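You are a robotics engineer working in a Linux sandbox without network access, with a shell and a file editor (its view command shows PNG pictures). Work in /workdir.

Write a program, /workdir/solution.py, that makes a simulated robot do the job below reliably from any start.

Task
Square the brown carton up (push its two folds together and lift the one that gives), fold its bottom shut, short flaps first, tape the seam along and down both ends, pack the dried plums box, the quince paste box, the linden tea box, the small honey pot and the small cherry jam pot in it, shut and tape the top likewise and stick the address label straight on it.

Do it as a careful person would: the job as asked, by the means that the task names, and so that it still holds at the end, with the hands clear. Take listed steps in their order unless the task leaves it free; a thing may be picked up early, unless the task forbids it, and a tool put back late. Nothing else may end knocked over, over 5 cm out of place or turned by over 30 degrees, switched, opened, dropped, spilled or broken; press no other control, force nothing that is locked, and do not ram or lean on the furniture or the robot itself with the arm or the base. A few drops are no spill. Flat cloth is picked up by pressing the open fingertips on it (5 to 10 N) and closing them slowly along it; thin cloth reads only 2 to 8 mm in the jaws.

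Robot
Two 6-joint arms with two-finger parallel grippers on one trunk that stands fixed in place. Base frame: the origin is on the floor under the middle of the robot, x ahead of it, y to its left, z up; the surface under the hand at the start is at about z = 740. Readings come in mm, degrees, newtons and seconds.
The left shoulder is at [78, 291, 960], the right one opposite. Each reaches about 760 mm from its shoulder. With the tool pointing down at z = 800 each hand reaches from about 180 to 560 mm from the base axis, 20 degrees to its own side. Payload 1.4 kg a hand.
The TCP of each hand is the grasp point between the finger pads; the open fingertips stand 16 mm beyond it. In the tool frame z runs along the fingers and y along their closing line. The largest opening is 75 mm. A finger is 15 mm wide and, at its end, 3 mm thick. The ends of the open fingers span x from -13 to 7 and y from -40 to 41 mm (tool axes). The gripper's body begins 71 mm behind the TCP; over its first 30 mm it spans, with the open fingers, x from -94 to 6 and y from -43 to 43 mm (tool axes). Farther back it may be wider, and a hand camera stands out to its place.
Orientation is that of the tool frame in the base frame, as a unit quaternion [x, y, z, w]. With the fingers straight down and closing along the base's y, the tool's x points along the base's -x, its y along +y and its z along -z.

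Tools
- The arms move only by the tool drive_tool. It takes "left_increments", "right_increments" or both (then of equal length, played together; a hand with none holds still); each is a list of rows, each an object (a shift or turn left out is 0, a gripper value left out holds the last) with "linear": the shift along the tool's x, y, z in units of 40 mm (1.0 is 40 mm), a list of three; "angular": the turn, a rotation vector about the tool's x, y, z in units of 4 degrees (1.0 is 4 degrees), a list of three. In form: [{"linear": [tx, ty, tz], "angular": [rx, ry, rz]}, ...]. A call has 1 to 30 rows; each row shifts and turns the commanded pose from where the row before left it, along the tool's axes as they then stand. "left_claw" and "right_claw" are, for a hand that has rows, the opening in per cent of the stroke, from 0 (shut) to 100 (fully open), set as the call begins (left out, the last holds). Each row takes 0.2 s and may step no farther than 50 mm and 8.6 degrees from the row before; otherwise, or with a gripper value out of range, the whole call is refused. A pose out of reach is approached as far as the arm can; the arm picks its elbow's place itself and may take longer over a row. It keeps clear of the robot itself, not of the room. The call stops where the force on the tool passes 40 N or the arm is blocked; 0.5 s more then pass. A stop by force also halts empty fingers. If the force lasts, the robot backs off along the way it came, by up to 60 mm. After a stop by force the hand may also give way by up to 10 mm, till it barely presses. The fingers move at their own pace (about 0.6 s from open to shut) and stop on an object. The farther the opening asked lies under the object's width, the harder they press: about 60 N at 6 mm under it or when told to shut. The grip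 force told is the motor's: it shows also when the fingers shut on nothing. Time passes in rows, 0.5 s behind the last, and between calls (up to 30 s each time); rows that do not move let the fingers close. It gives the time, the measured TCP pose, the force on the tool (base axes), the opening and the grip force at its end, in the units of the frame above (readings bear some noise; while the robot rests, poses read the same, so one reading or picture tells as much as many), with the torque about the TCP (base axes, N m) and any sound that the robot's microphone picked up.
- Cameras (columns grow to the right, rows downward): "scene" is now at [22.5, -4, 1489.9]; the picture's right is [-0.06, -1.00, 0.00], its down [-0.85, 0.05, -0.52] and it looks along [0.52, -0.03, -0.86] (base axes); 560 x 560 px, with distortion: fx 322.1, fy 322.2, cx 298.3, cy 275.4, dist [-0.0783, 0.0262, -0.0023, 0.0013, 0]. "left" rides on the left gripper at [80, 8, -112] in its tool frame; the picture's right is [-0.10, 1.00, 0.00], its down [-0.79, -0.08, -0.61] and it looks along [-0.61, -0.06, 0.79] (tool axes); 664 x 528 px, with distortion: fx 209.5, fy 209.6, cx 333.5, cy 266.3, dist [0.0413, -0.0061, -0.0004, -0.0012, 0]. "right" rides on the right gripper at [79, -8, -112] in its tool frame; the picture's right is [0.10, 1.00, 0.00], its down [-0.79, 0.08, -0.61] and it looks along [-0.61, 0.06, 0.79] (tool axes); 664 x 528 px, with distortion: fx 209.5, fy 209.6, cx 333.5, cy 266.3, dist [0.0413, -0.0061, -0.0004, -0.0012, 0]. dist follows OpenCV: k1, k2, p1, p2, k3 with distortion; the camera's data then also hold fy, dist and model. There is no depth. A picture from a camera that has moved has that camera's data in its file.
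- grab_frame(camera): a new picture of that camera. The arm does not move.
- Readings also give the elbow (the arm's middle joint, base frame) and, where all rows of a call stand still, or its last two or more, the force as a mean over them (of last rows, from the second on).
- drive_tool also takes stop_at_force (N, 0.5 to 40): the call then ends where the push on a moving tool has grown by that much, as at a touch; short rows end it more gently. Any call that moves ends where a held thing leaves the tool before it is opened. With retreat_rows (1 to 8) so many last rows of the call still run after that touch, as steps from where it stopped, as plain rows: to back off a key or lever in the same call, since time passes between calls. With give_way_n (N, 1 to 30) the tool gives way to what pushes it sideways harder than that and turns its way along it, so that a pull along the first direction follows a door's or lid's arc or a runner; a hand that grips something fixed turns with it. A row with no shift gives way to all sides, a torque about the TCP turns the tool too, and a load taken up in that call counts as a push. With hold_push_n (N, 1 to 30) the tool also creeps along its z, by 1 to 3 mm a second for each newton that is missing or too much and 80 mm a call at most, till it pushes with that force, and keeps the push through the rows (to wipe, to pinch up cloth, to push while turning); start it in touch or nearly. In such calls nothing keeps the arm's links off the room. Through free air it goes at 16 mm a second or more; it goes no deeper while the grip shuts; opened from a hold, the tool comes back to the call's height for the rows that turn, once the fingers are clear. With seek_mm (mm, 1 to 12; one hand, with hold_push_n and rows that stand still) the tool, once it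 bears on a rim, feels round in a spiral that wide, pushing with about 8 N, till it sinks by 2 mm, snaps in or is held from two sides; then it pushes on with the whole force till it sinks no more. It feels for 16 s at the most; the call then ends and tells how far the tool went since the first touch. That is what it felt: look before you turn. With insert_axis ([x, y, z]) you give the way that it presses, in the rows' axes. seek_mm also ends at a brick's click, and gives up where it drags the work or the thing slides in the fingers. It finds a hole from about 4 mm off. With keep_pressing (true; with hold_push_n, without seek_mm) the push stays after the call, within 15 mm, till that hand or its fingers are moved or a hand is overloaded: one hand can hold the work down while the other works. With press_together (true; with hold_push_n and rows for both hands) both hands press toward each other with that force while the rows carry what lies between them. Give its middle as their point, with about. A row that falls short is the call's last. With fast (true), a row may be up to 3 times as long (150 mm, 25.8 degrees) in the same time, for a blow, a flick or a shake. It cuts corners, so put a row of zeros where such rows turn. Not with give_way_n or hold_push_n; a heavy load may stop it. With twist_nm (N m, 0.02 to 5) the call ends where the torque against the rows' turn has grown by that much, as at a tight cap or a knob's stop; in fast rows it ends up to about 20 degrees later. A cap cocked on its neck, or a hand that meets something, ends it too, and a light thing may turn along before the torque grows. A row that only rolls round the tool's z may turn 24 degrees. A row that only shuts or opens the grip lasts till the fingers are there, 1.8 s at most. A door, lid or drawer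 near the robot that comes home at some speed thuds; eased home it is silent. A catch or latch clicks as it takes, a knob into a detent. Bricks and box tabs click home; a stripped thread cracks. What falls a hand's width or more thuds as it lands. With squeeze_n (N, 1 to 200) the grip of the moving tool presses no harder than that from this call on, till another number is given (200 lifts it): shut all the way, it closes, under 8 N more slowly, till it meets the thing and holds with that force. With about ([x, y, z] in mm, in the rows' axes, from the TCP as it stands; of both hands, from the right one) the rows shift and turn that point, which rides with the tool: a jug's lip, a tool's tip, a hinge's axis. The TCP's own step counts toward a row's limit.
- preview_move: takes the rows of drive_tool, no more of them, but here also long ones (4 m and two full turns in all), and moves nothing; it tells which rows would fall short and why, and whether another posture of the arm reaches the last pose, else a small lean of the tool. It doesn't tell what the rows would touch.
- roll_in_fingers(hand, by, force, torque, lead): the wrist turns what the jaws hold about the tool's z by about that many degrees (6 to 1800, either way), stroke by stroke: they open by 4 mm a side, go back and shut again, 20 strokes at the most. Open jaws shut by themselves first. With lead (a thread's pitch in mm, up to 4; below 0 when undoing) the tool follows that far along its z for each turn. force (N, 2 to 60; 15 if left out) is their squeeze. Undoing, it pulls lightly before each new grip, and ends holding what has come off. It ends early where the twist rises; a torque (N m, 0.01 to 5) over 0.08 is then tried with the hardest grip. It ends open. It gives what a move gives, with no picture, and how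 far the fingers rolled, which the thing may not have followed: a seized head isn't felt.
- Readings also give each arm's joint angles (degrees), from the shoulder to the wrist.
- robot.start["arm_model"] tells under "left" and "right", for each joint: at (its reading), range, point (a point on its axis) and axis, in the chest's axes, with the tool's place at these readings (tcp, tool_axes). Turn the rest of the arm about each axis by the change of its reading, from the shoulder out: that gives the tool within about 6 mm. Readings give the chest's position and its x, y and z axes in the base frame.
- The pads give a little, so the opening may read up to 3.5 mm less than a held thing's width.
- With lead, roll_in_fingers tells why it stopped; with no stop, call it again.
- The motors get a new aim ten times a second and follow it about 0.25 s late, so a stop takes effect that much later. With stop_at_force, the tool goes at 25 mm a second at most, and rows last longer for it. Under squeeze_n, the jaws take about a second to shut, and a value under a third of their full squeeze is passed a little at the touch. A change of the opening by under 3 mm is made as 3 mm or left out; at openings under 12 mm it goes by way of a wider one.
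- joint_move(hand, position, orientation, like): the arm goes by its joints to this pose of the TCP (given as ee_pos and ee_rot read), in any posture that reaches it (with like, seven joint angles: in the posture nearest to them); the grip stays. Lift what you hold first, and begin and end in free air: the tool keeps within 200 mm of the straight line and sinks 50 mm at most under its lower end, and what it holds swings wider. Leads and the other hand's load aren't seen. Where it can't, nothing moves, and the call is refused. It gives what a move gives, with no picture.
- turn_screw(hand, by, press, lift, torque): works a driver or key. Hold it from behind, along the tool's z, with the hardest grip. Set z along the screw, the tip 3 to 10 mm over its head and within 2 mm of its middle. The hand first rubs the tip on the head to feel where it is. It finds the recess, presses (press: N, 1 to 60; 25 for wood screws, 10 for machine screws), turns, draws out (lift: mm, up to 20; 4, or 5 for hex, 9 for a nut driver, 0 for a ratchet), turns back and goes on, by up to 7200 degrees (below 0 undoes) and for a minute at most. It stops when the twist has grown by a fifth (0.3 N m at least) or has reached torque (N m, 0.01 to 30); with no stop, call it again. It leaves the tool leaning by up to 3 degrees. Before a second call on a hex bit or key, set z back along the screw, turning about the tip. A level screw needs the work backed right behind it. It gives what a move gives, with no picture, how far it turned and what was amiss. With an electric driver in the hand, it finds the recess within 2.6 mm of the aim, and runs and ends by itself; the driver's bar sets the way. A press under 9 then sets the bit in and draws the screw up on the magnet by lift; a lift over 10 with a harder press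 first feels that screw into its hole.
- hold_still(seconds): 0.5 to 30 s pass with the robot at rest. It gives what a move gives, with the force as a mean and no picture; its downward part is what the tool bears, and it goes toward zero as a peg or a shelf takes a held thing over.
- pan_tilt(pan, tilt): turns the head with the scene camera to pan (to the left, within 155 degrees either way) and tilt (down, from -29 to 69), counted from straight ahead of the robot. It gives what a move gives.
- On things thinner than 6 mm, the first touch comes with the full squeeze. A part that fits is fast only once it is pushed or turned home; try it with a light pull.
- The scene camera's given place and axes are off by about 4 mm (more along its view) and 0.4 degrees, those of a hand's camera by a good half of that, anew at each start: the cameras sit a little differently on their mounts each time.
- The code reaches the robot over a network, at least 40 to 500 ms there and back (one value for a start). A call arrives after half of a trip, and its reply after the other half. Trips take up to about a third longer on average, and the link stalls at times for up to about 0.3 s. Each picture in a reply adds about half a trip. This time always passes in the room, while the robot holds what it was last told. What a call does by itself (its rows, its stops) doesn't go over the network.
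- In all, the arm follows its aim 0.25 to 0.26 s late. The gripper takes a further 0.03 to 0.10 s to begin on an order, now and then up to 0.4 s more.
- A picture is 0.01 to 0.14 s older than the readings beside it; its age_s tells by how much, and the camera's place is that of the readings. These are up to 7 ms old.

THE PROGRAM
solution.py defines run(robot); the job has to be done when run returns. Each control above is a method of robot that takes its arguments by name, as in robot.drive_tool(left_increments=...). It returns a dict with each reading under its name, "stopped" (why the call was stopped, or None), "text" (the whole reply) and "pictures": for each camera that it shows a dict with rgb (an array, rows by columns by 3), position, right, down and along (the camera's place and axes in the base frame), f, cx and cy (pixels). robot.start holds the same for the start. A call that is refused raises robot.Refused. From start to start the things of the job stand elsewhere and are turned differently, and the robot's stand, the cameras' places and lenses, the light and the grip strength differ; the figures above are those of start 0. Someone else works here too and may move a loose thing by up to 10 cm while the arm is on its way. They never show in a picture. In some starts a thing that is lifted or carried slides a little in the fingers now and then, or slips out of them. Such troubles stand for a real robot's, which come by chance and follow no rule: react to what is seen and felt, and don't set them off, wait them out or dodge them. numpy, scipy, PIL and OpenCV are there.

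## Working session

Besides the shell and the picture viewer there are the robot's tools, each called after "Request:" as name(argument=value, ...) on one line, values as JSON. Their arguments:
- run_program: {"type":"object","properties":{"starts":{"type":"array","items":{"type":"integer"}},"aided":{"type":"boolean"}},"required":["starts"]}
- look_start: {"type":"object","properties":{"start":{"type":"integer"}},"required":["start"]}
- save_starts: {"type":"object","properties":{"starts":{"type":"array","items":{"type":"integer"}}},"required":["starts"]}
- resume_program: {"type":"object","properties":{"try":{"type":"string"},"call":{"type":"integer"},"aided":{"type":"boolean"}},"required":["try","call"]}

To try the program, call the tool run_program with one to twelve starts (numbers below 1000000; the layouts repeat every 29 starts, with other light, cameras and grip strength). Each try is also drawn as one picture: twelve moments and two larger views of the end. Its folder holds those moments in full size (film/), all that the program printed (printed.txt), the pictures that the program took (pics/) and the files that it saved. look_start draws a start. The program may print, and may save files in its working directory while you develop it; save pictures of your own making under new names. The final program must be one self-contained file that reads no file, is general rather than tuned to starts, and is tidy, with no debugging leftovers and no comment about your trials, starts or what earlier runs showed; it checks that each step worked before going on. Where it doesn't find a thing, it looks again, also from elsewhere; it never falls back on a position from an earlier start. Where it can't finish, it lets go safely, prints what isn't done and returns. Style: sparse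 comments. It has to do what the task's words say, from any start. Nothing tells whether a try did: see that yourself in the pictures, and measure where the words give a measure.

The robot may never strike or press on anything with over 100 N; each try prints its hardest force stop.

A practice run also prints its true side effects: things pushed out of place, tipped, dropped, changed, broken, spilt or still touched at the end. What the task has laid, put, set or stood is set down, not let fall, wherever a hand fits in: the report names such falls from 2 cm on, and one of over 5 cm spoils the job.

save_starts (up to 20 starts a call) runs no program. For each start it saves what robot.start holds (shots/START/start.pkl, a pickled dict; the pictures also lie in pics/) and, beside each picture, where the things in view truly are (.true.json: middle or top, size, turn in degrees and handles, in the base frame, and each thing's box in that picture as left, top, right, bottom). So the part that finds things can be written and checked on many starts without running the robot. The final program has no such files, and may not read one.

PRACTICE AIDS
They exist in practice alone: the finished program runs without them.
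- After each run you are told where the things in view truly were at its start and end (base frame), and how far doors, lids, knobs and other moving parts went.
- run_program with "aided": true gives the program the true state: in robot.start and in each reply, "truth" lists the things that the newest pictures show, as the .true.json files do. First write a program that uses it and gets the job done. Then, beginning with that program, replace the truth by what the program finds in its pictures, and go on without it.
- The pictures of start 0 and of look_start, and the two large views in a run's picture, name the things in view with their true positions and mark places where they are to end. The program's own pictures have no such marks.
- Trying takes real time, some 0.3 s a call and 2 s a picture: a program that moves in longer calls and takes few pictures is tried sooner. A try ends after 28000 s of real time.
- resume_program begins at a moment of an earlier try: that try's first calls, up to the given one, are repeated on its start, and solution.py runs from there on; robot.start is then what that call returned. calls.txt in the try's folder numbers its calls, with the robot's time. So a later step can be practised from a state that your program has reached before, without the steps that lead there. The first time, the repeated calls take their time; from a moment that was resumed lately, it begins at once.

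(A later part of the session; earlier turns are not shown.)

```bash
cd /workdir; cat src/c_carton.py src/f_plan.py src/g_hands.py
```

```text
from b_motion import *


# ---------------------------------------------------------------- the carton

HALF = np.array([111.7, 76.5, 50.5])      # to the middle of the card; x runs along the seam
FLAP, CARD = 75.5, 3.5
OUTSIDE = HALF + CARD / 2
ON_FLAPS, ON_BOTTOM = TABLE + HALF[2] + FLAP, TABLE + OUTSIDE[2]      # heights of its middle
SHORT_FLAPS, LONG_FLAPS = ((1, 0), (-1, 0)), ((0, 1), (0, -1))
FLAPS = SHORT_FLAPS + LONG_FLAPS
FOOT = [cuboid([-OUTSIDE[0], -OUTSIDE[1], 0], [OUTSIDE[0], OUTSIDE[1], 100])]


def flat_carton():
    """Seen with the long wall of its lower layer on the left; x runs from its bottom flaps to its top flaps."""
    blocks = []
    for a, b, wall in (([-35, 1.75], [185, 1.75], 50.7), ([-185, 11], [35, 11], 50.7), ([35, 11], [185, 5.5], 47.2), ([-185, 7], [-35, 1.75], 47.2)):
        a, b = np.r_[0, a], np.r_[0, b]
        middle, width = frame((a + b) / 2, np.c_[X, unit(b - a), np.cross(X, unit(b - a))]), np.linalg.norm(b - a)
        blocks.append(block(middle, [2 * wall, width, CARD]))
        blocks += [block(middle @ frame(X * end * (wall + FLAP / 2)), [FLAP, width - 6, CARD]) for end in (-1, 1)]
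    return blocks


FLAT, FLAT_FOOT = flat_carton(), [cuboid([-126, -185, 0], [126, 185, 8])]
LOWER_WALL = frame([0, 75, 0])      # in the frame of the flat carton


def tube(base, angle):
    """The carton lying on a long wall, whose middle is at base, and opened by this angle."""
    rise = turn(X, -angle) @ -Y * 2 * HALF[1]
    a, b = np.array([[0, HALF[0], CARD / 2], [0, -HALF[0], CARD / 2]])
    corners = [a, b, b + rise, a + rise]
    return [block(base @ frame((p + q) / 2, np.c_[X, unit(q - p), np.cross(X, unit(q - p))]), [2 * (HALF[2] + FLAP), np.linalg.norm(q - p), CARD])
            for p, q in zip(corners, corners[1:] + corners[:1])]


def flap_frame(box, flap, angle):
    """At an upper flap's hinge: x along it, y out of the flap's outer face, z toward its free edge."""
    out = np.array([*flap, 0.])
    return box @ frame(out * HALF + Z * (HALF[2] - CARD * abs(flap[0])), np.c_[np.cross(out, Z), out, Z] @ turn(X, angle))


def panels(box, angles):
    """The walls, down to the table, and then the upper flaps as blocks."""
    walls, flaps = [], []
    for flap in FLAPS:
        width, hinge = 2 * HALF[abs(flap[0])], flap_frame(box, flap, 0)
        depth = hinge[2, 3] - TABLE
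        walls.append(block(hinge @ frame([0, 0, -depth / 2]), [width + CARD, CARD, depth]))
        flaps.append(block(flap_frame(box, flap, angles[flap]) @ frame([0, 0, FLAP / 2]), [width - 7, CARD, FLAP]))
    return walls + flaps


def solid(box, above=0.):
    """The standing carton as one block, up to so far above its walls."""
    return moved(box, [cuboid([-OUTSIDE[0], -OUTSIDE[1], TABLE - box[2, 3]], OUTSIDE + Z * above)])
from e_eyes import *


# ---------------------------------------------------------------- planning

ROOMY, GOOD = 22, 11      # room, roughly in mm to spare
EASY, UNEASE = np.array([0, 30, 90, 20, 90, 0]), np.array([0, .005, .005, .01, .015, .005])
CELL, ORIGIN = 4, np.array([0, -900])
CHART = grid(np.arange(0, 1100, CELL), np.arange(-900, 900, CELL), TABLE, 0)


def around(wish, reach=(150, 180, 30)):
    """Places (x, y, yaw) about a wished one, and their costs."""
    offsets = ways(*[np.arange(-r, r + 1, step) for r, step in zip(reach, (15, 15, 6))]).T
    return wish + offsets, np.linalg.norm(offsets * [1, 1, 2.5], axis=1)


def screen(point, normal, thick=16):
    """An upright partition that keeps two hands apart."""
    return block(frame(point + Z * 200, turn(Z, heading(normal))), [thick, 420, 600])


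def blend(axes, marks, values):
    return Slerp(marks, Rotation.from_matrix(axes))(np.clip(values, marks[0], marks[-1])).as_matrix()


class Planner(Eyes):
    def clearance(self, arm, q, near, ignore, excuse):
        """The hand works close to the near blocks, and may touch them with what lies within excuse of its tip. Near balls are the other arm."""
        balls = arm.balls(q)
        away = np.linalg.norm((hand_balls(arm.width)[:, :3] - TIP)[:, ::2], axis=1)
        spare = np.r_[np.full(LINK_BALLS, 4), np.interp(away, [0, 80], [16, 6]), np.full(len(arm.load), 24)]
        excused = spare + np.pad(99 * (away < excuse), (LINK_BALLS, len(arm.load)))
        room = [self.self_room(arm, q) * 3 + 6, self.distance(balls, (*ignore, 'table')), (box_distance(balls, *self.blocks['table'][0]) + spare).min(-1)]
        room += [(box_distance(balls, *b) + excused).min(-1) if isinstance(b, tuple) else ball_distance(balls, b) - 25 for b in near]
        return np.min(room, 0)

    def pick(self, arm, stages, cost=0., ignore=('carton',), excuse=10, **state):
        """The room of the best way through some stages, and its index. A stage is (a tool pose for each way, what is near)."""
        q, reach = arm.joints(np.reshape(np.broadcast_arrays(*[poses for poses, _ in stages]), (len(stages), -1, 4, 4)))
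        room = np.minimum(reach.min(0) * 1.5, ROOMY) - 99 * (np.abs(np.diff(q, axis=0)).max((0, 2), initial=0) > 100)
        cost = cost + np.abs(q - EASY).mean(0) @ UNEASE

        def loss(ways):
            return (ROOMY - room[ways]) ** 2 / 20 + cost[ways]

        order = np.argsort(loss(slice(None)))
        best, least = order[0], np.inf
        with arm.as_if(**state):
            for some in np.split(order[room[order] > -2][:700], range(8, 700, 50)):
                for row, (_, near) in zip(q, stages):
                    some = some[loss(some) < least]
                    if len(some):
                        room[some] = np.minimum(room[some], self.clearance(arm, row[some], near, ignore, excuse))
                if len(some) and loss(some).min() < least:
                    best, least = some[loss(some).argmin()], loss(some).min()
        return room[best], best

    def stroke(self, arm, keys):
        """Room and tool axes for the closed tip at each key (a place, what is near), turning as little as it can."""
        layers, total = [], 0
        for place, near in keys:
            q, reach = arm.joints(tip_at(place, ATTITUDES))
            some = np.flatnonzero((reach > 1) & (ATTITUDES[:, 2, 2] < -.45))
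            if not len(some):
                return -99, None
            with arm.as_if(width=0):
                room = np.minimum(np.minimum(reach[some] * 1.5, ROOMY), self.clearance(arm, q[some], near, ('carton',), 10))
            kept = np.argsort(2 * np.abs(q[some] - EASY) @ UNEASE - room)[:400]
            some, room, before = some[kept], room[kept], None
            if layers:
                change = np.linalg.norm((q[some, None] - layers[-1][1]) * [1, 1, 1, 1, 1, .6], axis=-1)
                steps = total + (change / 15) ** 2
                before, total = steps.argmin(1), steps.min(1)
            total = total + (ROOMY - room) ** 2 / 10
            layers.append((some, q[some], before, room))
        index, axes, least = total.argmin(), [], ROOMY
        for some, _, before, room in layers[::-1]:
            axes.insert(0, ATTITUDES[some[index]])
            least, index = min(least, room[index]), None if before is None else before[index]
        return least, np.array(axes)

    def balls_at(self, arm, poses, **state):
        with arm.as_if(**state):
            return arm.balls(arm.joints(poses)[0])

    def gauge(self, body, ignore, overhang, reserved=()):
        """A function that tells how far a body, stood at places (x, y, yaw), keeps from other things and from the table's edge."""
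        blocks = [b for name, blocks in self.blocks.items() if name not in (*ignore, 'table') for b in blocks] + list(reserved)
        pose, half = self.table
        chart = overhang - box_distance(CHART, pose, half + Z * 999)
        for pose, half in blocks:
            chart = np.minimum(chart, box_distance(CHART + [0, 0, max(0, pose[2, 3] - half[2] - TABLE), 0], pose, half))
        points = np.vstack([apply(pose, ways(*[np.linspace(-h, h, int(h / 14) + 2) for h in half[:2]], [0]).T) for pose, half in body])

        def leeway(places):
            x, y, yaw = np.reshape(places, (-1, 3)).T
            spots = np.c_[x, y][:, None] + points[:, :2] @ turn(Z, -yaw)[:, :2, :2]
            cells = np.clip(np.rint((spots - ORIGIN) / CELL).astype(int), 0, np.array(chart.shape) - 1)
            return chart[cells[..., 0], cells[..., 1]].min(1)

        return leeway

    def site(self, leeway, places, cost, judge, tries=50):
        """The cheapest free place where the judge finds good room, or else the roomiest: its room and its pose."""
        free = leeway(places)
        places = places[free > 4][np.argsort((cost + 3 * np.clip(30 - free, 0, None))[free > 4])]
        best = (-99, None)
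        for count in range(tries):
            if not len(places) or best[0] >= GOOD - count * 4 / tries:
                break
            room = judge(stand(*places[0]))
            best = max(best, (room, stand(*places[0])), key=lambda b: b[0])
            places = places[np.linalg.norm((places - places[0]) * [1, 1, 2.5], axis=1) > np.clip((GOOD - room) * 2.5, 20, 60)]
        return best

    def way(self, leeway, start, end):
        """Places along a free way from one pose to another, in short steps."""
        start, end = spot(start), spot(end)
        end[2] = start[2] + wrap(end[2] - start[2])
        vias = start + (end - start) * self.dice.uniform(size=(600, 3)) + self.dice.normal(size=(600, 3)) * [50, 50, 8]
        vias[0] = (start + end) / 2
        lengths = np.linalg.norm(np.array([vias - start, vias - end]) * [1, 1, 2.5], axis=-1)
        least, best = np.minimum(leeway([start, end]) - 1, 10), (-np.inf, None)
        for i in np.argsort(lengths.sum(0)):
            steps = (lengths[:, i] // 7 + 2).astype(int)
            places = np.vstack([np.linspace(start, vias[i], steps[0]), np.linspace(vias[i], end, steps[1])[1:]])
            spare = (leeway(places) - np.minimum(10, np.minimum(least[0] + np.arange(len(places)), least[1] + np.arange(len(places))[::-1]))).min()
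            best = max(best, (spare, places), key=lambda b: b[0])
            if spare >= 0:
                break
        if best[0] < -14:
            raise Trouble('no free way for the carton')
        return best[1]
from f_plan import *


# ---------------------------------------------------------------- taking, putting and sliding things

STAND_OFF, PINCH_WIDTH = 55, 30


def grasps(thing):
    """Tool poses in the thing's frame as the fingers arrive and once they have turned it square, and their costs."""
    if thing.weight > 2:
        along, lean = ways((12, 4, -4, -12), (35, 28, 42, 50, 20, 12, 4))
        poses = frame(xyz(along, 0, 26), turn(Y, -lean) @ DOWN)
        return poses, poses, np.abs(along - 12) * .3 + np.abs(lean - 35) * .1
    yaw, lean, sway, twist = ways(range(0, 360, 15 if thing.round else 180), range(0, 51, 10), (0, -8, 8, -16, 16), [0] if thing.round else (0, -12, 12, -24, 24))
    place, pad = Z * (thing.size[2] - 9), [-3, 0, 3]
    arriving = tip_at(place, turn(Z, yaw + twist) @ turn(Y, -lean) @ turn(X, sway) @ DOWN, pad)
    return arriving, tip_at(place, turn(Z, yaw) @ turn(Y, -lean) @ DOWN, pad), np.abs(lean - 10) * .08 + np.abs(sway) * .3 + np.abs(twist) * .25


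def pinches(ends_only=False):
    """Pinches of a long flap, in its frame: at its ends, and from above."""
    end, slant, flip, radius = ways((-1, 1), range(40, 111, 10), (0, 180), (58, 46))
    ends = frame(xyz(97 * end, 0, radius), turn(Y, slant * end) @ DOWN @ turn(Z, flip))
    along, slant, flip = ways((0, -45, 45), range(-45, 46, 15), (0, 180))
    return ends if ends_only else np.concatenate([frame(xyz(along, 0, 50), turn(Y, slant) @ DOWN @ turn(Z, flip)), ends])


def pressing(leans):
    """Tool axes that set the end of the fingers, which grips, on a level face."""
    yaw, lean, sway = ways(range(0, 360, 15), leans, (0, -12, 12))
    return turn(Z, yaw) @ turn(Y, -lean) @ turn(X, sway) @ DOWN, np.abs(lean) * .05 + np.abs(sway) * .15


def enough(room, what):
    if room < 0:
        raise Trouble('there is no room to ' + what)


class Hands(Planner):
    def __init__(self, robot):
        super().__init__(robot)
        self.reserved = []

    def arm_for(self, thing):
        return self.right if thing.round or thing is self.gun else self.left

    def reach(self, arm, pose, opening, mm=STAND_OFF, thing=None):
        """To a pose along the fingers; where it is a thing's, after a last look at that."""
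        self.grip(arm, opening, squeeze_n=200)
        self.come(arm, back(pose, mm))
        if thing:
            grasp = inverse(thing.pose) @ pose
            self.confirm(arm, thing)
            pose = thing.pose @ grasp
            self.slide(arm, back(pose, mm * .6))
        self.slide(arm, pose, mm=8)
        self.settle(arm)
        return pose

    def release(self, arm, opening, mm=STAND_OFF):
        self.grip(arm, opening, squeeze_n=200)
        arm.hold(None)
        self.slide(arm, back(arm.goal, mm))

    def lean_on(self, arm, first, last):
        """Changes the force with which the hand presses down, where it is."""
        self.push((arm, [arm.goal] * 4, np.outer(np.linspace(first, last, 5)[1:], -Z)))

    def plan_taking(self, thing, pose, tools, cost=0., ignore=()):
        stages = [(back(pose @ tools, mm), moved(pose, thing.body)) for mm in (STAND_OFF, 0)] + [(lifted(pose @ tools, 45), [])]
        return self.pick(self.arm_for(thing), stages, cost, (thing.name, *ignore), excuse=35, width=75 - 19 * (thing is self.gun))

    def choose_grasp(self, thing, tools, squared, cost=0.):
        room, way = self.plan_taking(thing, thing.pose, tools, cost)
        enough(room, 'take the ' + thing.name)
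        return tools[way], squared[way]

    def take_up(self, thing, tool, grasp):
        arm, gun = self.arm_for(thing), thing is self.gun
        pose = self.reach(arm, thing.pose @ tool, 56 if gun else 75, thing=thing)
        self.grip(arm, 0, squeeze_n=200 if gun else 15)
        arm.hold(thing, grasp)
        self.place(thing, None)
        self.check_held(arm, pose @ inverse(grasp))
        self.slide(arm, lifted(pose, 15), mm=4)
        self.slide(arm, lifted(pose, 45))
        self.check_held(arm, pose @ inverse(grasp))

    def check_held(self, arm, last=None):
        thing = arm.thing
        if not -7 < arm.width - thing.size[1] < 5:
            self.place(thing, stand(*spot(arm.pose @ inverse(arm.grasp) if last is None else last)))
            arm.hold(None)
            raise Trouble('the %s is not in the hand' % thing.name)

    def put_down(self, arm, pose):
        thing, tool = arm.thing, pose @ arm.grasp
        self.come(arm, lifted(tool, 40))
        self.check_held(arm)
        self.slide(arm, lifted(tool, 8), lifted(tool, -2), mm=5)
        arm.weight = 0
        self.push((arm, [tool] * 3))
        self.place(thing, pose)
        self.release(arm, min(75, arm.width + 24))

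    def free_site(self, thing, places, cost, needs, ignore=()):
        """A place where the thing can be set down and taken with each of some sets of grasps."""
        def judge(pose):
            return min(self.plan_taking(thing, pose, tools, ignore=ignore)[0] for tools in needs)

        arm = self.arm_for(thing)
        for tools in needs:
            if tools.ndim == 2:
                fits = np.minimum(*[arm.joints(lifted(stand(*places.T) @ tools, mm))[1] for mm in (0, 45)]) > 7
                places, cost = places[fits], cost[fits]
        leeway = self.gauge(thing.body, (thing.name, *ignore), 25 if thing is self.gun else -10, self.reserved)
        room, pose = self.site(leeway, places, cost, judge, 100)
        enough(room, 'set the %s down' % thing.name)
        return pose

    def drag(self, arms, places, height, holds, near=(), ignore=('carton',)):
        """Slides something along places, or as far as the hands can, with their tips pressing on it at one of the sets of points."""
        axes, cost = pressing((-12, 0, 12, 24, 32) + (38, 44) * (len(arms) == 1))
        best = (-99,)
        for share, hold in itertools.product((1, .6, .35), holds):
            poses = stand(*places[:max(2, int(len(places) * share))].T, height)
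            points = (poses[:, :3, :3] @ np.transpose(hold)).transpose(2, 0, 1) + poses[:, :3, 3]
            points = points[np.argsort(-points[..., 1].mean(1))]
            keys = [(0, 30)] + [(k, 0) for k in np.linspace(0, len(poses) - 1, 7).astype(int)]
            nears = [moved(poses[k], near) + [screen(points[:, k].mean(0), points[0, k] - points[-1, k])] * (len(arms) - 1) for k, _ in keys]
            picks = [self.pick(arm, [(tip_at(own[k] + Z * up, axes), blocks) for (k, up), blocks in zip(keys, nears)], cost, ignore, width=0)
                     for arm, own in zip(arms, points)]
            best = max(best, (min(picks)[0] + share * 4, points, [axes[way] for _, way in picks]), key=lambda b: b[0])
            if min(picks)[0] >= GOOD - 2:
                break
        enough(best[0] - 4, 'slide the ' + ignore[0])
        paths = [(arm, tip_at(own, way)) for arm, own, way in zip(arms, *best[1:])]
        for arm, path in paths:
            self.grip(arm, 0)
            self.come(arm, lifted(path[0], 30))
        self.push(*[(arm, line(arm.goal, path[0], 6)) for arm, path in paths])
        self.push(*[(arm, [path[0]] * 3, np.outer([2, 5, 7], -Z)) for arm, path in paths])
        moves = []
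        for arm, path in paths:
            ahead = np.gradient(path[:, :3, 3], axis=0)
            moves.append((arm, path, ahead / (np.linalg.norm(ahead, axis=1, keepdims=True) + .5) * 4 - Z * 7))
        self.push(*moves)
        self.push(*[(arm, [path[-1]] * 3, np.outer([5, 2, 0], -Z)) for arm, path in paths])
        self.push(*[(arm, line(path[-1], lifted(path[-1], 30))) for arm, path in paths])
        return stand(*places[len(paths[0][1]) - 1])

    def coax(self, thing):
        """Slides a thing that the fingers cannot get round to where they can."""
        def judge(pose):
            if leeway(np.linspace(here, spot(pose), 12)).min() < min(leeway(here)[0] - 3, 6):
                return -10
            return min(self.plan_taking(thing, frame(short * (thing.pose - pose)[:3, 3]) @ pose, grasps(thing)[0])[0] for short in (0, .3))

        here, leeway = spot(thing.pose), self.gauge(thing.body, [thing.name], -10)
        room, goal = self.site(leeway, *around(here, (120, 120, 0)), judge, 80)
        enough(room, 'take the ' + thing.name)
        holds = [[(x, 0, 0)] for x in (0, 12, -12)]
        self.place(thing, self.drag([self.arm_for(thing)], np.linspace(here, spot(goal), 16), TABLE + thing.size[2], holds, ignore=[thing.name]))

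    def pinch(self, arm, pose, opening=PINCH_WIDTH, mm=45):
        self.reach(arm, pose, opening, mm)
        if not 1.2 < self.grip(arm, 0) < 7:
            raise Trouble('the fingers have missed the flap')

    def carry(self, places):
        """Slides the open carton along places, or as far as a hand can, by one of its long flaps."""
        grips, best = pinches(), (-99,)
        for share, flap, arm in itertools.product((1, .6, .35), LONG_FLAPS[::-1], self.arms.values()):
            boxes = stand(*places[:max(2, int(len(places) * share))].T, self.box[2, 3])
            stages = [(back(flap_frame(boxes[k], flap, self.angles[flap]) @ grips, mm), panels(boxes[k], self.angles))
                      for k, mm in ((0, 45), (0, 0), (len(boxes) // 2, 0), (-1, 0), (-1, 45))]
            room, way = self.pick(arm, stages, np.abs(grips[:, 0, 3]) * .03, width=20)
            best = max(best, (room + share * 4, arm, flap_frame(boxes, flap, self.angles[flap]) @ grips[way], boxes[-1]), key=lambda b: b[0])
            if room >= GOOD - 2:
                break
        room, arm, path, box = best
        enough(room - 4, 'move the carton')
        self.pinch(arm, path[0])
        self.push((arm, [*lifted(path, 2), path[-1]]))
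        self.note(box)
        self.settle(arm, times=2)
        self.release(arm, PINCH_WIDTH, 45)

    def ready(self, plan, wish, reach=(150, 180, 30)):
        """Moves the standing carton till the plan has room, and gives the plan's details."""
        height, leeway = self.box[2, 3] - TABLE, self.gauge(FOOT, ['carton'], 15, self.reserved)
        for least in 9, 5, 3, 3, -99:
            room, *details = plan(self.box)
            fit = min(room, leeway(spot(self.box))[0] + 12)
            if fit >= least:
                break
            better, goal = self.site(leeway, *around(wish, reach), lambda pose: plan(lifted(pose, height))[0])
            if better < fit + 2:
                break
            places = self.way(self.gauge(FOOT, ['carton'], 30), self.box, goal)
            if self.sealed:
                pairs = [[(x, y, 0), (-x, -y, 0)] for x, y in ((90, 0), (85, 45), (85, -45))]
                body = [cuboid(-OUTSIDE - Z * OUTSIDE, OUTSIDE * [1, 1, 0])]
                self.note(lifted(self.drag([self.left, self.right], places, self.box[2, 3] + OUTSIDE[2], pairs, body), height))
            else:
                self.carry(places)
            self.see_box()
        enough(room, 'work on the carton')
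        return details
```

```bash
cd /workdir; cat src/h_folding.py src/i_taping.py
```

```text
from g_hands import *


# ---------------------------------------------------------------- squaring, standing up and folding

HANGING = 68      # how steeply the carton hangs from a flap
CREASE_TIME = 10      # seconds that a crease is held so that it sets
STROKE = np.array([0, 30, 60, 90, 115, 135])
LONG_FOLD, LONG_REST = 76, 43


def stopping(base, angle, out=0., up=0.):
    """The left hand at the fold that stays on the table."""
    place = xyz(0, 113 + out, up + np.interp(angle, [60, 115], [-2, 0]))
    return base @ tip_at(place, turn(X, -np.interp(angle, [60, 120], [30, 58])) @ DOWN, Z * 15)


def lifting(base, angle, out=0., up=0.):
    """The right hand at the fold that gives."""
    axes = turn(X, np.interp(angle, [30, 90], [6, -18])) @ turn(Y, -np.interp(angle, [10, 70], [0, 20])) @ DOWN
    place = xyz(0, -110 - out, 6 + up) + turn(X, -angle) @ -Y * 150
    return base @ tip_at(place, axes, xyz(0, 6, np.interp(angle, [2, 60], [3, 5])))


def overfolding(base, angle, out=0.):
    """The right hand on the short wall, pushing the carton past square so that it springs back to square."""
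    place = np.array([0, -110, 2]) + turn(X, -angle) @ [0, -128, -2 - out]
    return base @ tip_at(place, turn(X, np.interp(angle, [90, 110, 150], [18, 35, 25])) @ turn(Y, -20) @ DOWN, Z * 15)


def squeezing(base, angle):
    """The right hand's force, along the diagonal so that the carton does not tip."""
    diagonal = 220 * Y - turn(X, -angle) @ -Y * 150
    size = np.interp(angle, [8, 17, 30, 45, 60, 90], [22, 15, 8.5, 5.5, 4.2, 3.2]) / np.linalg.norm(diagonal, axis=-1)
    return (diagonal * size[..., None] + xyz(0, 0, -np.interp(angle, [20, 60, 90], [0, 1.2, 6]))) @ base[:3, :3].T


def raising(base, goal, share):
    """The upper bottom flap's frame as the carton is swung up (share 0 to 1), set on an edge and tipped upright at goal (1 to 2)."""
    tilt, bend = np.interp(share, [0, 1, 2], [0, HANGING, 90]), np.interp(share, [0, .35, 1, 2], [22, 11, 9, -10])
    start, end = spot(base), spot(goal) - [0, 0, 90]
    end[2] = start[2] + wrap(end[2] - start[2])
    edge = np.array([HALF[2] + FLAP, 0, -OUTSIDE[1]])
    end[:2] += level(end[2])[:2] * (-(turn(Y, HANGING) @ edge)[0] - OUTSIDE[1])
    x, y, yaw = np.moveaxis(start + np.multiply.outer(np.minimum(share, 1), end - start), -1, 0)
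    tipping = (turn(Y, np.minimum(tilt, HANGING)) @ edge)[..., 0]
    lift = np.interp(share, [0, .3, .8, 1, 2], [0, 14, 14, -2, 0])
    return stand(x, y, yaw) @ frame(xyz(tipping, 0, lift), turn(Y, tilt)) @ frame([-HALF[2], 0, HALF[1]] - edge, turn(Y, bend))


def raising_pinches():
    along, slant, flip, hinge = ways((-20, 0, 20), range(-40, 41, 10), (0, 180), (26, 34, 42))
    return frame(xyz(-hinge, along, 0), turn(Z, slant) @ pointing(X, -Z) @ turn(Z, flip)), np.abs(slant) * .08 + np.abs(along) * .03 + hinge * .15


def bars(flap):
    """The hand's slanted edge laid across both short flaps."""
    sway, yaw = ways(range(-40, 41, 5), (-10, 0, 10))
    return tip_at([62, -16 * flap[1], 47], turn(Z, yaw) @ turn(X, sway) @ turn(Y, -52.5) @ DOWN @ turn(Z, 180), [-8, 0, 14])


class Folder(Hands):
    def plan_squaring(self, base):
        angles = 2, 30, 60, 90
        left = [(stopping(base, *key), []) for key in ((2, 6, 40), (2,), (128,), (110, 12, 4), (110, 22, 45))]
        right = [(lifting(base, 2, 12, 40), [])] + [(lifting(base, a), []) for a in angles] + [(overfolding(base, a), []) for a in (90, 128)]
        room = min(self.pick(arm, stages, width=0)[0] for arm, stages in ((self.left, left), (self.right, right)))
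        return min(room, self.plan_raising(base, base @ stand(-20, 0, 90, 0), [0, .5])[0] + 2) if room > 0 else room

    def lay_out(self):
        """Slides the flat carton to where both hands can work on it."""
        leeway = self.gauge(FLAT_FOOT, ['carton'], 70)
        for least in 8, 6, 4, 3, 3:
            flat = self.base @ inverse(LOWER_WALL)
            room = min(self.plan_squaring(self.base), leeway(spot(flat))[0] + 20) - 99 * (abs(spot(flat)[2]) > 20)
            if room >= least or self.opening > 8:
                return
            better, goal = self.site(leeway, *around([450, -70, 0], (150, 150, 12)), lambda pose: self.plan_squaring(pose @ LOWER_WALL))
            if better < room + 2:
                break
            enough(better, 'square the carton up')
            pairs = [[(x, y, 0), (-x, -y, 0)] for x, y in ((0, 150), (85, 125), (-85, 125), (105, 70), (-105, 70), (105, 0))]
            self.base = self.drag([self.left, self.right], self.way(self.gauge(FLAT_FOOT, ['carton'], 110), flat, goal), TABLE + 9, pairs) @ LOWER_WALL
            self.see_tube()
        enough(room, 'square the carton up')

    def square_up(self):
        self.see_tube()
        if self.opening > 84:
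            return True
        self.lay_out()
        base, start, left, right, down = self.base, self.opening, self.left, self.right, -Z * 4

        def both(angles, poses, forces, share=1.):
            self.push((left, stopping(base, angles), down - forces * [share, share, 0]), (right, poses, forces))

        for arm, place, out in (left, stopping, 6), (right, lifting, 12):
            self.grip(arm, 0)
            self.come(arm, place(base, start, out, 40))
            self.slide(arm, place(base, start, out, 2), mm=8)
            self.settle(arm, times=2)
        self.push((left, [stopping(base, start, 6)] * 3, np.outer([.4, .7, 1], down)))
        closing = np.linspace(1, 0, 6)[1:]
        self.push((left, stopping(base, start, closing * 6), down), (right, lifting(base, start, closing * 12)))
        angles = np.full(10, start)
        both(angles, lifting(base, angles), np.outer(np.linspace(.1, 1, 10), squeezing(base, start)))
        angles = np.r_[3:11, 11:31:1.5, 32:91:2]
        angles = angles[angles >= start]
        both(angles, lifting(base, angles), squeezing(base, angles))
        poses = line(right.goal, overfolding(base, 90), 5, 4)
        both(np.full(len(poses), 90), poses, np.tile(base[:3, 1] * 3.3, (len(poses), 1)))
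        angles = np.arange(92, 129, 2)
        forces = (turn(X, -angles) @ xyz(0, np.interp(angles, [92, 128], [0, 2.5]), np.interp(angles, [90, 175], [3.3, 5.5]))[..., None])[..., 0]
        both(angles, overfolding(base, angles), forces @ base[:3, :3].T, .7)
        self.wait(CREASE_TIME)
        self.opening, angles = 92, np.arange(126, 79, -3)
        self.push((left, stopping(base, np.maximum(angles, 110), np.linspace(0, 12, len(angles)), 4)), (right, overfolding(base, angles, 3)))
        self.blocks['carton'] = tube(base, self.opening)
        self.push(*[(arm, line(arm.goal, frame(base[:3, 1] * out + Z * 40) @ arm.goal)) for arm, out in ((left, 10), (right, -30))])

    def plan_raising(self, base, goal, shares=(0, .35, .7, 1, 2)):
        grips, cost = raising_pinches()
        stages = [(raising(base, goal, share) @ grips, []) for share in shares]
        lying = [(pose, half + [8, 0, 0]) for pose, half in tube(base, 90)]
        stages = [(back(stages[0][0], mm), lying) for mm in (75, 0)] + stages[1:] + [(back(stages[-1][0], 60), [])]
        options = [(*self.pick(arm, stages, cost, width=70), arm) for arm in (self.right, self.left)]
        room, way, arm = max(options, key=lambda option: option[0])
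        return room, arm, grips[way]

    def stand_up(self):
        if self.box is not None:
            try:
                self.see_box()
                return True
            except Trouble:
                self.box = None
        self.see_tube()
        if self.opening < 78:
            return self.square_up() and False
        base = self.base @ frame(-Y * HALF[1] * 2 * np.cos(np.radians(self.opening)))
        room, goal = self.site(self.gauge(FOOT, ['carton'], 0), *around([400, -70, 98]), lambda pose: self.plan_raising(base, pose)[0])
        enough(room, 'stand the carton up')
        _, arm, grip = self.plan_raising(base, goal)
        first = raising(base, goal, 0) @ grip
        self.reach(arm, lifted(first, -1), 74, 75)
        self.push((arm, line(arm.goal, first, 1)[:3]), **{arm.side + '_claw': 0})
        if not 1.2 < self.grip(arm, 0) < 7:
            raise Trouble('the fingers have missed the flap')
        self.push((arm, raising(base, goal, np.r_[np.linspace(0, 1, 20)[1:], np.linspace(1, 2, 12)]) @ grip))
        self.note(lifted(goal, ON_FLAPS - TABLE))
        self.release(arm, 60, 60)

    def plan_short(self, box):
        plans = []
        for arm, flap in zip(self.arms.values(), SHORT_FLAPS):
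            keys = [(apply(flap_frame(box, flap, angle), [0, 4, 55] if angle else [0, 26, 70]),
                     [*panels(box, {**self.angles, **dict.fromkeys(SHORT_FLAPS, angle)}), screen(box[:3, 3], box[:3, 0])]) for angle in STROKE]
            plans.append(self.stroke(arm, keys))
            if plans[-1][0] < 0:
                break
        return min(room for room, _ in plans) + 3, [axes for _, axes in plans]

    def fold_short(self):
        """Both short flaps at once and well past flat, as they spring back."""
        self.see_box()
        if min(self.angles[flap] for flap in SHORT_FLAPS) > 55:
            return True
        axes, = self.ready(self.plan_short, [400, -50, 95])
        box, deepest = self.box, 135 if self.box[2, 3] == ON_FLAPS else 128

        def both(angles, out, force):
            for arm, flap, own in zip(self.arms.values(), SHORT_FLAPS, axes):
                faces = flap_frame(box, flap, np.array(angles, float))
                places = (faces @ frame(xyz(0, 4 + out, 55)))[..., :3, 3]
                yield arm, tip_at(places, blend(own, STROKE, angles)), -faces[:, :3, 1] * np.reshape(force, (-1, 1))

        first = min(0, *self.angles.values())
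        for arm, poses, _ in both([first], 30, 0):
            self.grip(arm, 0)
            self.come(arm, poses[0])
        self.push(*both([first] * 5, np.linspace(24, 0, 5), 0))
        angles = np.r_[first:deepest:3, [deepest] * 4]
        self.push(*both(angles, 0, np.interp(angles, [0, 45, deepest - 1, deepest], [.5, 2, 2, 5])))
        self.note(box, dict.fromkeys(SHORT_FLAPS, 78))
        self.push(*both(np.linspace(deepest, 50, 16), 5, 0))
        self.push(*[(arm, line(arm.goal, frame(Z * 50 + box[:3, 0] * SIGN[arm.side] * 30) @ arm.goal)) for arm in self.arms.values()])

    def plan_long(self, box, flap):
        """The left hand turns the flap by its end; while the other long flap is still up, the right holds the short ones down."""
        grips, angles = pinches(ends_only=True), {**self.angles, **dict.fromkeys(SHORT_FLAPS, 88)}
        stages = [(back(flap_frame(box, flap, angle) @ grips, mm), panels(box, {**angles, flap: angle}))
                  for angle, mm in ((self.angles[flap], 50), (self.angles[flap], 0), (36, 0), (LONG_FOLD, 0), (LONG_REST, 50))]
        room, way = self.pick(self.left, stages, (grips[:, 2, 3] < 50) * 2., width=12)
        if room < 0 or max(self.angles[other] for other in LONG_FLAPS) > 25:
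            return room, grips[way], None
        holds, left = box @ bars(flap), self.balls_at(self.left, np.array([poses[way] for poses, _ in stages[1:3]]), width=3)
        near = [*panels(box, {**angles, flap: 30})[6:], *left]
        spare, hold = self.pick(self.right, [(holds, near), (lifted(holds, 45), near), (frame(Z * 100 - box[:3, 0] * 25) @ holds, near)], excuse=0, width=0)
        return min(room, spare + 2), grips[way], holds[hold]

    def fold_long(self, flap, wish):
        self.see_box()
        if self.angles[flap] > 25:
            return True
        grip, bar = self.ready(lambda box: self.plan_long(box, flap), wish)
        box, left, right, start = self.box, self.left, self.right, self.angles[flap]

        def turning(first, last):
            faces = flap_frame(box, flap, np.linspace(first, last, int((last - first) / 3) + 2)[1:])
            poses, force = faces @ grip, -Z * 8
            torques = np.cross(faces[:, :3, 3] - poses[:, :3, 3], force) + faces[:, :3, 0] * 250
            self.push((left, poses, np.c_[np.tile(force, (len(poses), 1)), torques]))

        self.pinch(left, flap_frame(box, flap, start) @ grip, mm=50)
        if bar is not None:
            above, heights = frame(Z * 100 - box[:3, 0] * 25) @ bar, np.arange(40, -1, -4)
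            self.grip(right, 0)
            self.come(right, above)
            self.slide(right, lifted(bar, 45))
            self.settle(right)
            self.push((right, lifted(bar, heights), np.outer(np.interp(heights, [0, 35], [5, 0]), -Z)))
        turning(start, 36)
        if bar is not None:
            self.slide(right, lifted(bar, 45), above)
            self.park(right)
        turning(36, LONG_FOLD)
        self.push((left, flap_frame(box, flap, np.linspace(LONG_FOLD, LONG_REST, 8)) @ grip))
        self.seen.update(dict.fromkeys(SHORT_FLAPS, 86))
        self.note(box, {**dict.fromkeys(SHORT_FLAPS, 86), flap: LONG_REST - 3})
        self.release(left, PINCH_WIDTH, 50)
from h_folding import *


# ---------------------------------------------------------------- taping and turning over

TAPING_GRASP = frame([25, 0, 27], turn(Y, -27) @ DOWN @ turn(Z, 180))
ROLLER, ROLLER_RADIUS = np.array([206., -33, 29]), 12
TOP_START = ROLLER_RADIUS * np.pi / 2      # distances along the roller's way, from the first edge
TOP_END = TOP_START + 2 * OUTSIDE[0]
LAST_WALL, TAIL = TOP_END + TOP_START, 47
CORNER_WIDTH, TURNING_HEIGHT = 62, TABLE + 198


def tape_way(distance):
    """The roller's axis and the way that it presses, in the carton's frame."""
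    normal = turn(Y, np.interp(distance, [0, TOP_START, TOP_END, LAST_WALL], [0, 90, 90, 180])) @ X
    along = np.interp(distance, [TOP_START, TOP_END], [-OUTSIDE[0], OUTSIDE[0]])
    return xyz(along, 0, OUTSIDE[2] + np.minimum(distance, 0) - np.maximum(distance - LAST_WALL, 0)) - normal * ROLLER_RADIUS, normal


def gun_hand(box, distance, tilt, out=0.):
    axis, normal = tape_way(distance)
    return box @ tip_at(axis - normal * np.expand_dims(out, -1), np.c_[-Z, -X, Y] @ turn(Z, -tilt), ROLLER) @ TAPING_GRASP


def roofs():
    """The open fingers astride the seam."""
    along, lean, flip = ways((60, 48, 72), (28, 20, 36, 44), (180, 0))
    return tip_at(xyz(along, 0, OUTSIDE[2]), turn(Y, lean) @ DOWN @ turn(Z, flip)), np.abs(along - 60) * .15 + np.abs(lean - 28) * .1 + (flip == 0)


def cornering(corner, way, share, out=0.):
    """The open fingers astride an upright edge; the hand dips toward the table before the carton is turned and after."""
    yaw, skew, flip, before, after = way
    inward = unit([-corner[0], -corner[1], 0])
    axes = turn(Z, yaw) @ pointing(inward, np.cross(Z, inward)) @ turn(Z, skew)
    middle = (OUTSIDE - np.abs(axes[..., 1]) * CORNER_WIDTH / 2) * [*corner, 0]
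    return tip_at(middle, axes @ turn(Y, before * (1 - share) - after * share) @ turn(Z, flip), xyz(-1, 0, 14 + out))


def tumbling(box, goal, share, height):
    """The carton on its way to goal, turned over about a diagonal."""
    start, diagonal = spot(box), OUTSIDE * [1, -1, 0]
    step = spot(goal) - start - [0, 0, 2 * heading(diagonal)]
    step[2] = wrap(step[2], 180)
    return stand(*np.moveaxis(start + np.multiply.outer(share, step), -1, 0), height) @ frame(axes=turn(diagonal, 180 * np.asarray(share)))


class Taper(Folder):
    def __init__(self, robot):
        super().__init__(robot)
        self.taped = False

    def plan_taping(self, box):
        first, last = ways((5, 15, -5), (-62, -56, -68))
        keys = ((-TAIL, first, 16), (-TAIL, first, 0), (TOP_START / 2, first, 20), (125, first, 0), (190, (first + last) / 2, 0),
                (TOP_END - 9, last, 0), (LAST_WALL, last, 4), (LAST_WALL + TAIL, last, 0), (LAST_WALL + TAIL, last, 28))
        poses, held = [gun_hand(box, *key) for key in keys], dict(thing=self.gun, grasp=TAPING_GRASP, width=22)
        room, way = self.pick(self.right, [(pose, solid(box)) for pose in poses], np.abs(first - 5) * .1 + np.abs(last + 62) * .4, **held)
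        if room < 0:
            return room, None, None, None
        right = self.balls_at(self.right, np.array(poses)[:, way], **held)
        holds, cost = roofs()
        spare, roof = self.pick(self.left, [(lifted(box @ holds, 80), []), (box @ holds, [*solid(box), right[1], right[3]])], cost, width=75)
        axes = ATTITUDES[ATTITUDES[:, 2, 2] < -.45]
        rests = np.concatenate([tip_at(apply(box, [along, -52, OUTSIDE[2]]), axes) for along in (10, -40, 60)])
        more, rest = self.pick(self.left, [(lifted(rests, 25), []), (rests, [*solid(box), right[5], right[7]])], rests[:, 2, 2] * 4 + 4, width=0)
        return min(room, spare, more), (first[way], last[way]), box @ holds[roof], rests[rest]

    def roller(self, box):
        return apply(inverse(box) @ self.right.pose @ inverse(TAPING_GRASP), ROLLER)

    def feel(self, box, distance):
        """Moves the roller toward the card till it stays behind; the carton's frame as felt."""
        arm, (axis, normal) = self.right, tape_way(distance)
        start, first, way, gone = arm.goal, self.roller(box), box[:3, :3] @ normal, 0
        for _ in range(6):
            self.slide(arm, frame(way * (gone + 9)) @ start, mm=3)
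            before, gone = gone, (self.roller(box) - first) @ normal
            if gone - before < 3.6 and (self.roller(box) - axis) @ normal > -10:
                return box @ frame(normal * ((self.roller(box) - axis) @ normal + .7))
        raise Trouble('the roller does not meet the carton')

    def roll(self, box, distances, tilts, forces, outs=0., step=3):
        distances, tilts, forces, outs = np.broadcast_arrays(np.atleast_1d(distances), tilts, forces, outs)
        (axes, normals), poses = tape_way(distances), gun_hand(box, distances, tilts, outs)
        normals = normals @ box[:3, :3].T
        pushes = normals * forces[:, None]
        self.follow(self.right, poses, np.c_[pushes, np.cross(apply(box, axes) - poses[:, :3, 3], pushes)], apply(inverse(TAPING_GRASP), ROLLER),
                    [normal if force else None for normal, force in zip(normals, forces)], step)

    def round_edge(self, box, first, last, tilt):
        """Through the air, as a pressed roller would shoot over the edge."""
        self.roll(box, first, tilt, [1.5, 0], [0, 1.5], step=2)
        self.roll(box, np.linspace(first, last, 10)[1:], tilt, 0, [3, 4, 4, 4, 4, 4, 4, 3, 2])
        self.roll(box, last, tilt, [0, 0, 1, 2.5, 4], [2, .5, 0, 0, 0], step=1)

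    def lay_tape(self, tilts, roof, rest):
        """One strip up a wall, along the seam and down the other wall; whether each stretch was heard to run off unbroken."""
        box, left, right, (first, last), heard = self.box, self.left, self.right, tilts, []
        self.grip(left, 75)
        self.come(left, lifted(roof, 80))
        heights = np.arange(75, -1, -5)
        self.push((left, lifted(roof, heights), np.outer(np.interp(heights, [0, 45, 55], [20, 6, 0]), -Z)))
        if gap(roof, left.pose)[2] > 12:
            raise Trouble('the flaps do not go down')
        self.blocks['carton'] = solid(box)
        self.come(right, gun_hand(box, TOP_START + 25, first, 16))
        box = self.feel(box, TOP_START + 25)
        self.slide(right, *gun_hand(box, np.array([TOP_START + 25, TOP_START / 2, -10, -TAIL]), first, [16, 20, 16, 16]), mm=8)
        self.settle(right)
        box = self.feel(box, -TAIL)
        self.roll(box, -TAIL, first, [1, 2.5, 4])
        self.sounds = []
        self.roll(box, np.linspace(3 - TAIL, -10, 12), first, 4)
        heard.append(self.sounds.count('rip'))
        self.round_edge(box, -10, TOP_START + 8, first)
        self.roll(box, np.arange(TOP_START + 13, 125, 5), first, 6, step=4)
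        self.lean_on(left, 16, 0)
        self.slide(left, lifted(left.goal, 40))
        self.park(left)
        distances = np.linspace(125, TOP_END - 9, 24)
        self.roll(box, distances, np.interp(distances, [130, TOP_END - 9], tilts), 6, step=4)
        self.roll(box, TOP_END - 9, last, [3, 1], step=2)
        heard.append(self.sounds.count('rip'))
        box = lifted(box, self.roller(box)[2] + 1 - tape_way(TOP_END)[0][2])
        self.grip(left, 0)
        self.come(left, lifted(rest, 25))
        self.slide(left, rest, mm=5)
        self.lean_on(left, 0, 12)
        self.round_edge(box, TOP_END - 9, LAST_WALL + 15, last)
        self.roll(box, np.linspace(LAST_WALL + 18, LAST_WALL + TAIL, 10), last, 4, step=2)
        heard.append(self.sounds.count('rip'))
        whole = 'snap' not in self.sounds and np.diff([0, *heard]).min() > 0
        self.roll(box, LAST_WALL + TAIL, last, [3, 2, 1, 0], step=2)
        self.roll(box, LAST_WALL + TAIL, last, 0, np.arange(4, 30, 5))
        self.lean_on(left, 12, 0)
        self.slide(left, lifted(rest, 40))
        self.park(left)
        return whole

    def tape_up(self, wish):
        self.see_box()
        self.sealed = min(self.angles[flap] for flap in LONG_FLAPS) > 80
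        if self.sealed and self.taped:
            return True
        plan = self.ready(self.plan_taping, wish)
        self.see(self.gun)
        park = self.gun.pose
        self.take_up(self.gun, *self.choose_grasp(self.gun, TAPING_GRASP[None], TAPING_GRASP[None]))
        self.gun.set_aside = park
        self.taped = self.lay_tape(*plan)
        self.seen.update(dict.fromkeys(SHORT_FLAPS, 90))
        self.note(self.box, dict.fromkeys(FLAPS, 90))
        self.put_down(self.right, park)

    def plan_turning(self, box, goal):
        turns = ways((-20, -10, 0, 10, 20), (-20, -10, 0, 10, 20), (0, 180), (0, 10, 20, 30, 40), (10, 20, 30, 40))
        cost = np.abs(turns[:2]).sum(0) * .15 + turns[3:].sum(0) * .03
        keys = [(0, ON_FLAPS, 45), (0, ON_FLAPS, 0), *[(share, TURNING_HEIGHT, 0) for share in np.linspace(0, 1, 7)], (1, ON_BOTTOM, 0), (1, ON_BOTTOM, 45)]
        room, picked = ROOMY, []
        for arm, corner in (self.left, (1, -1)), (self.right, (-1, 1)):
            stages = [(pose @ cornering(corner, turns, share, out), moved(pose, [cuboid(-OUTSIDE - Z * FLAP, OUTSIDE)]))
                      for share, height, out in keys for pose in [tumbling(box, goal, share, height)]]
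            spare, way = self.pick(arm, stages, cost, excuse=24, width=CORNER_WIDTH)
            room = min(room, spare)
            picked.append((arm, corner, turns[:, way]))
            if room < 0:
                break
        return room, picked

    def plan_turn_over(self, box):
        leeway, wish = self.gauge(FOOT, ['carton'], 10), [420, 0, spot(box)[2] - 62]
        return self.site(leeway, *around(wish, (90, 90, 24)), lambda goal: self.plan_turning(box, goal)[0], tries=6)

    def turn_over(self):
        """Between the open fingers of both hands, which hold two opposite edges."""
        self.see_box()
        if not self.sealed:
            return True
        goal, = self.ready(self.plan_turn_over, [440, 0, 130])
        box, (_, picked) = self.box, self.plan_turning(self.box, goal)

        def both(shares, heights, outs, forces):
            shares, heights, outs, forces = np.broadcast_arrays(np.atleast_1d(shares), heights, outs, forces)
            poses = tumbling(box, goal, shares, heights)
            self.push(*[(arm, poses @ cornering(corner, way, shares, outs), poses[:, :3, :3] @ unit(OUTSIDE * [*corner, 0]) * -forces[:, None])
                        for arm, corner, way in picked], regardless=True)

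        for arm, corner, way in picked:
            self.grip(arm, CORNER_WIDTH)
            self.come(arm, box @ cornering(corner, way, 0, 45))
        both(0, ON_FLAPS, np.linspace(38, 0, 7), 0)
        both(0, ON_FLAPS, 0, np.linspace(0, 7, 5)[1:])
        both(0, np.linspace(ON_FLAPS, TURNING_HEIGHT, 9)[1:], 0, 7)
        both(np.linspace(0, 1, 31)[1:], TURNING_HEIGHT, 0, 7)
        both(1, np.linspace(TURNING_HEIGHT, ON_BOTTOM - 3, 16)[1:], 0, 7)
        self.sealed, self.taped, self.seen = False, False, dict.fromkeys(FLAPS, 0.)
        self.note(lifted(goal, ON_BOTTOM - TABLE), self.seen)
        both(1, ON_BOTTOM, 0, np.linspace(7, 0, 5)[1:])
        both(1, ON_BOTTOM, np.linspace(5, 45, 6), 0)
```

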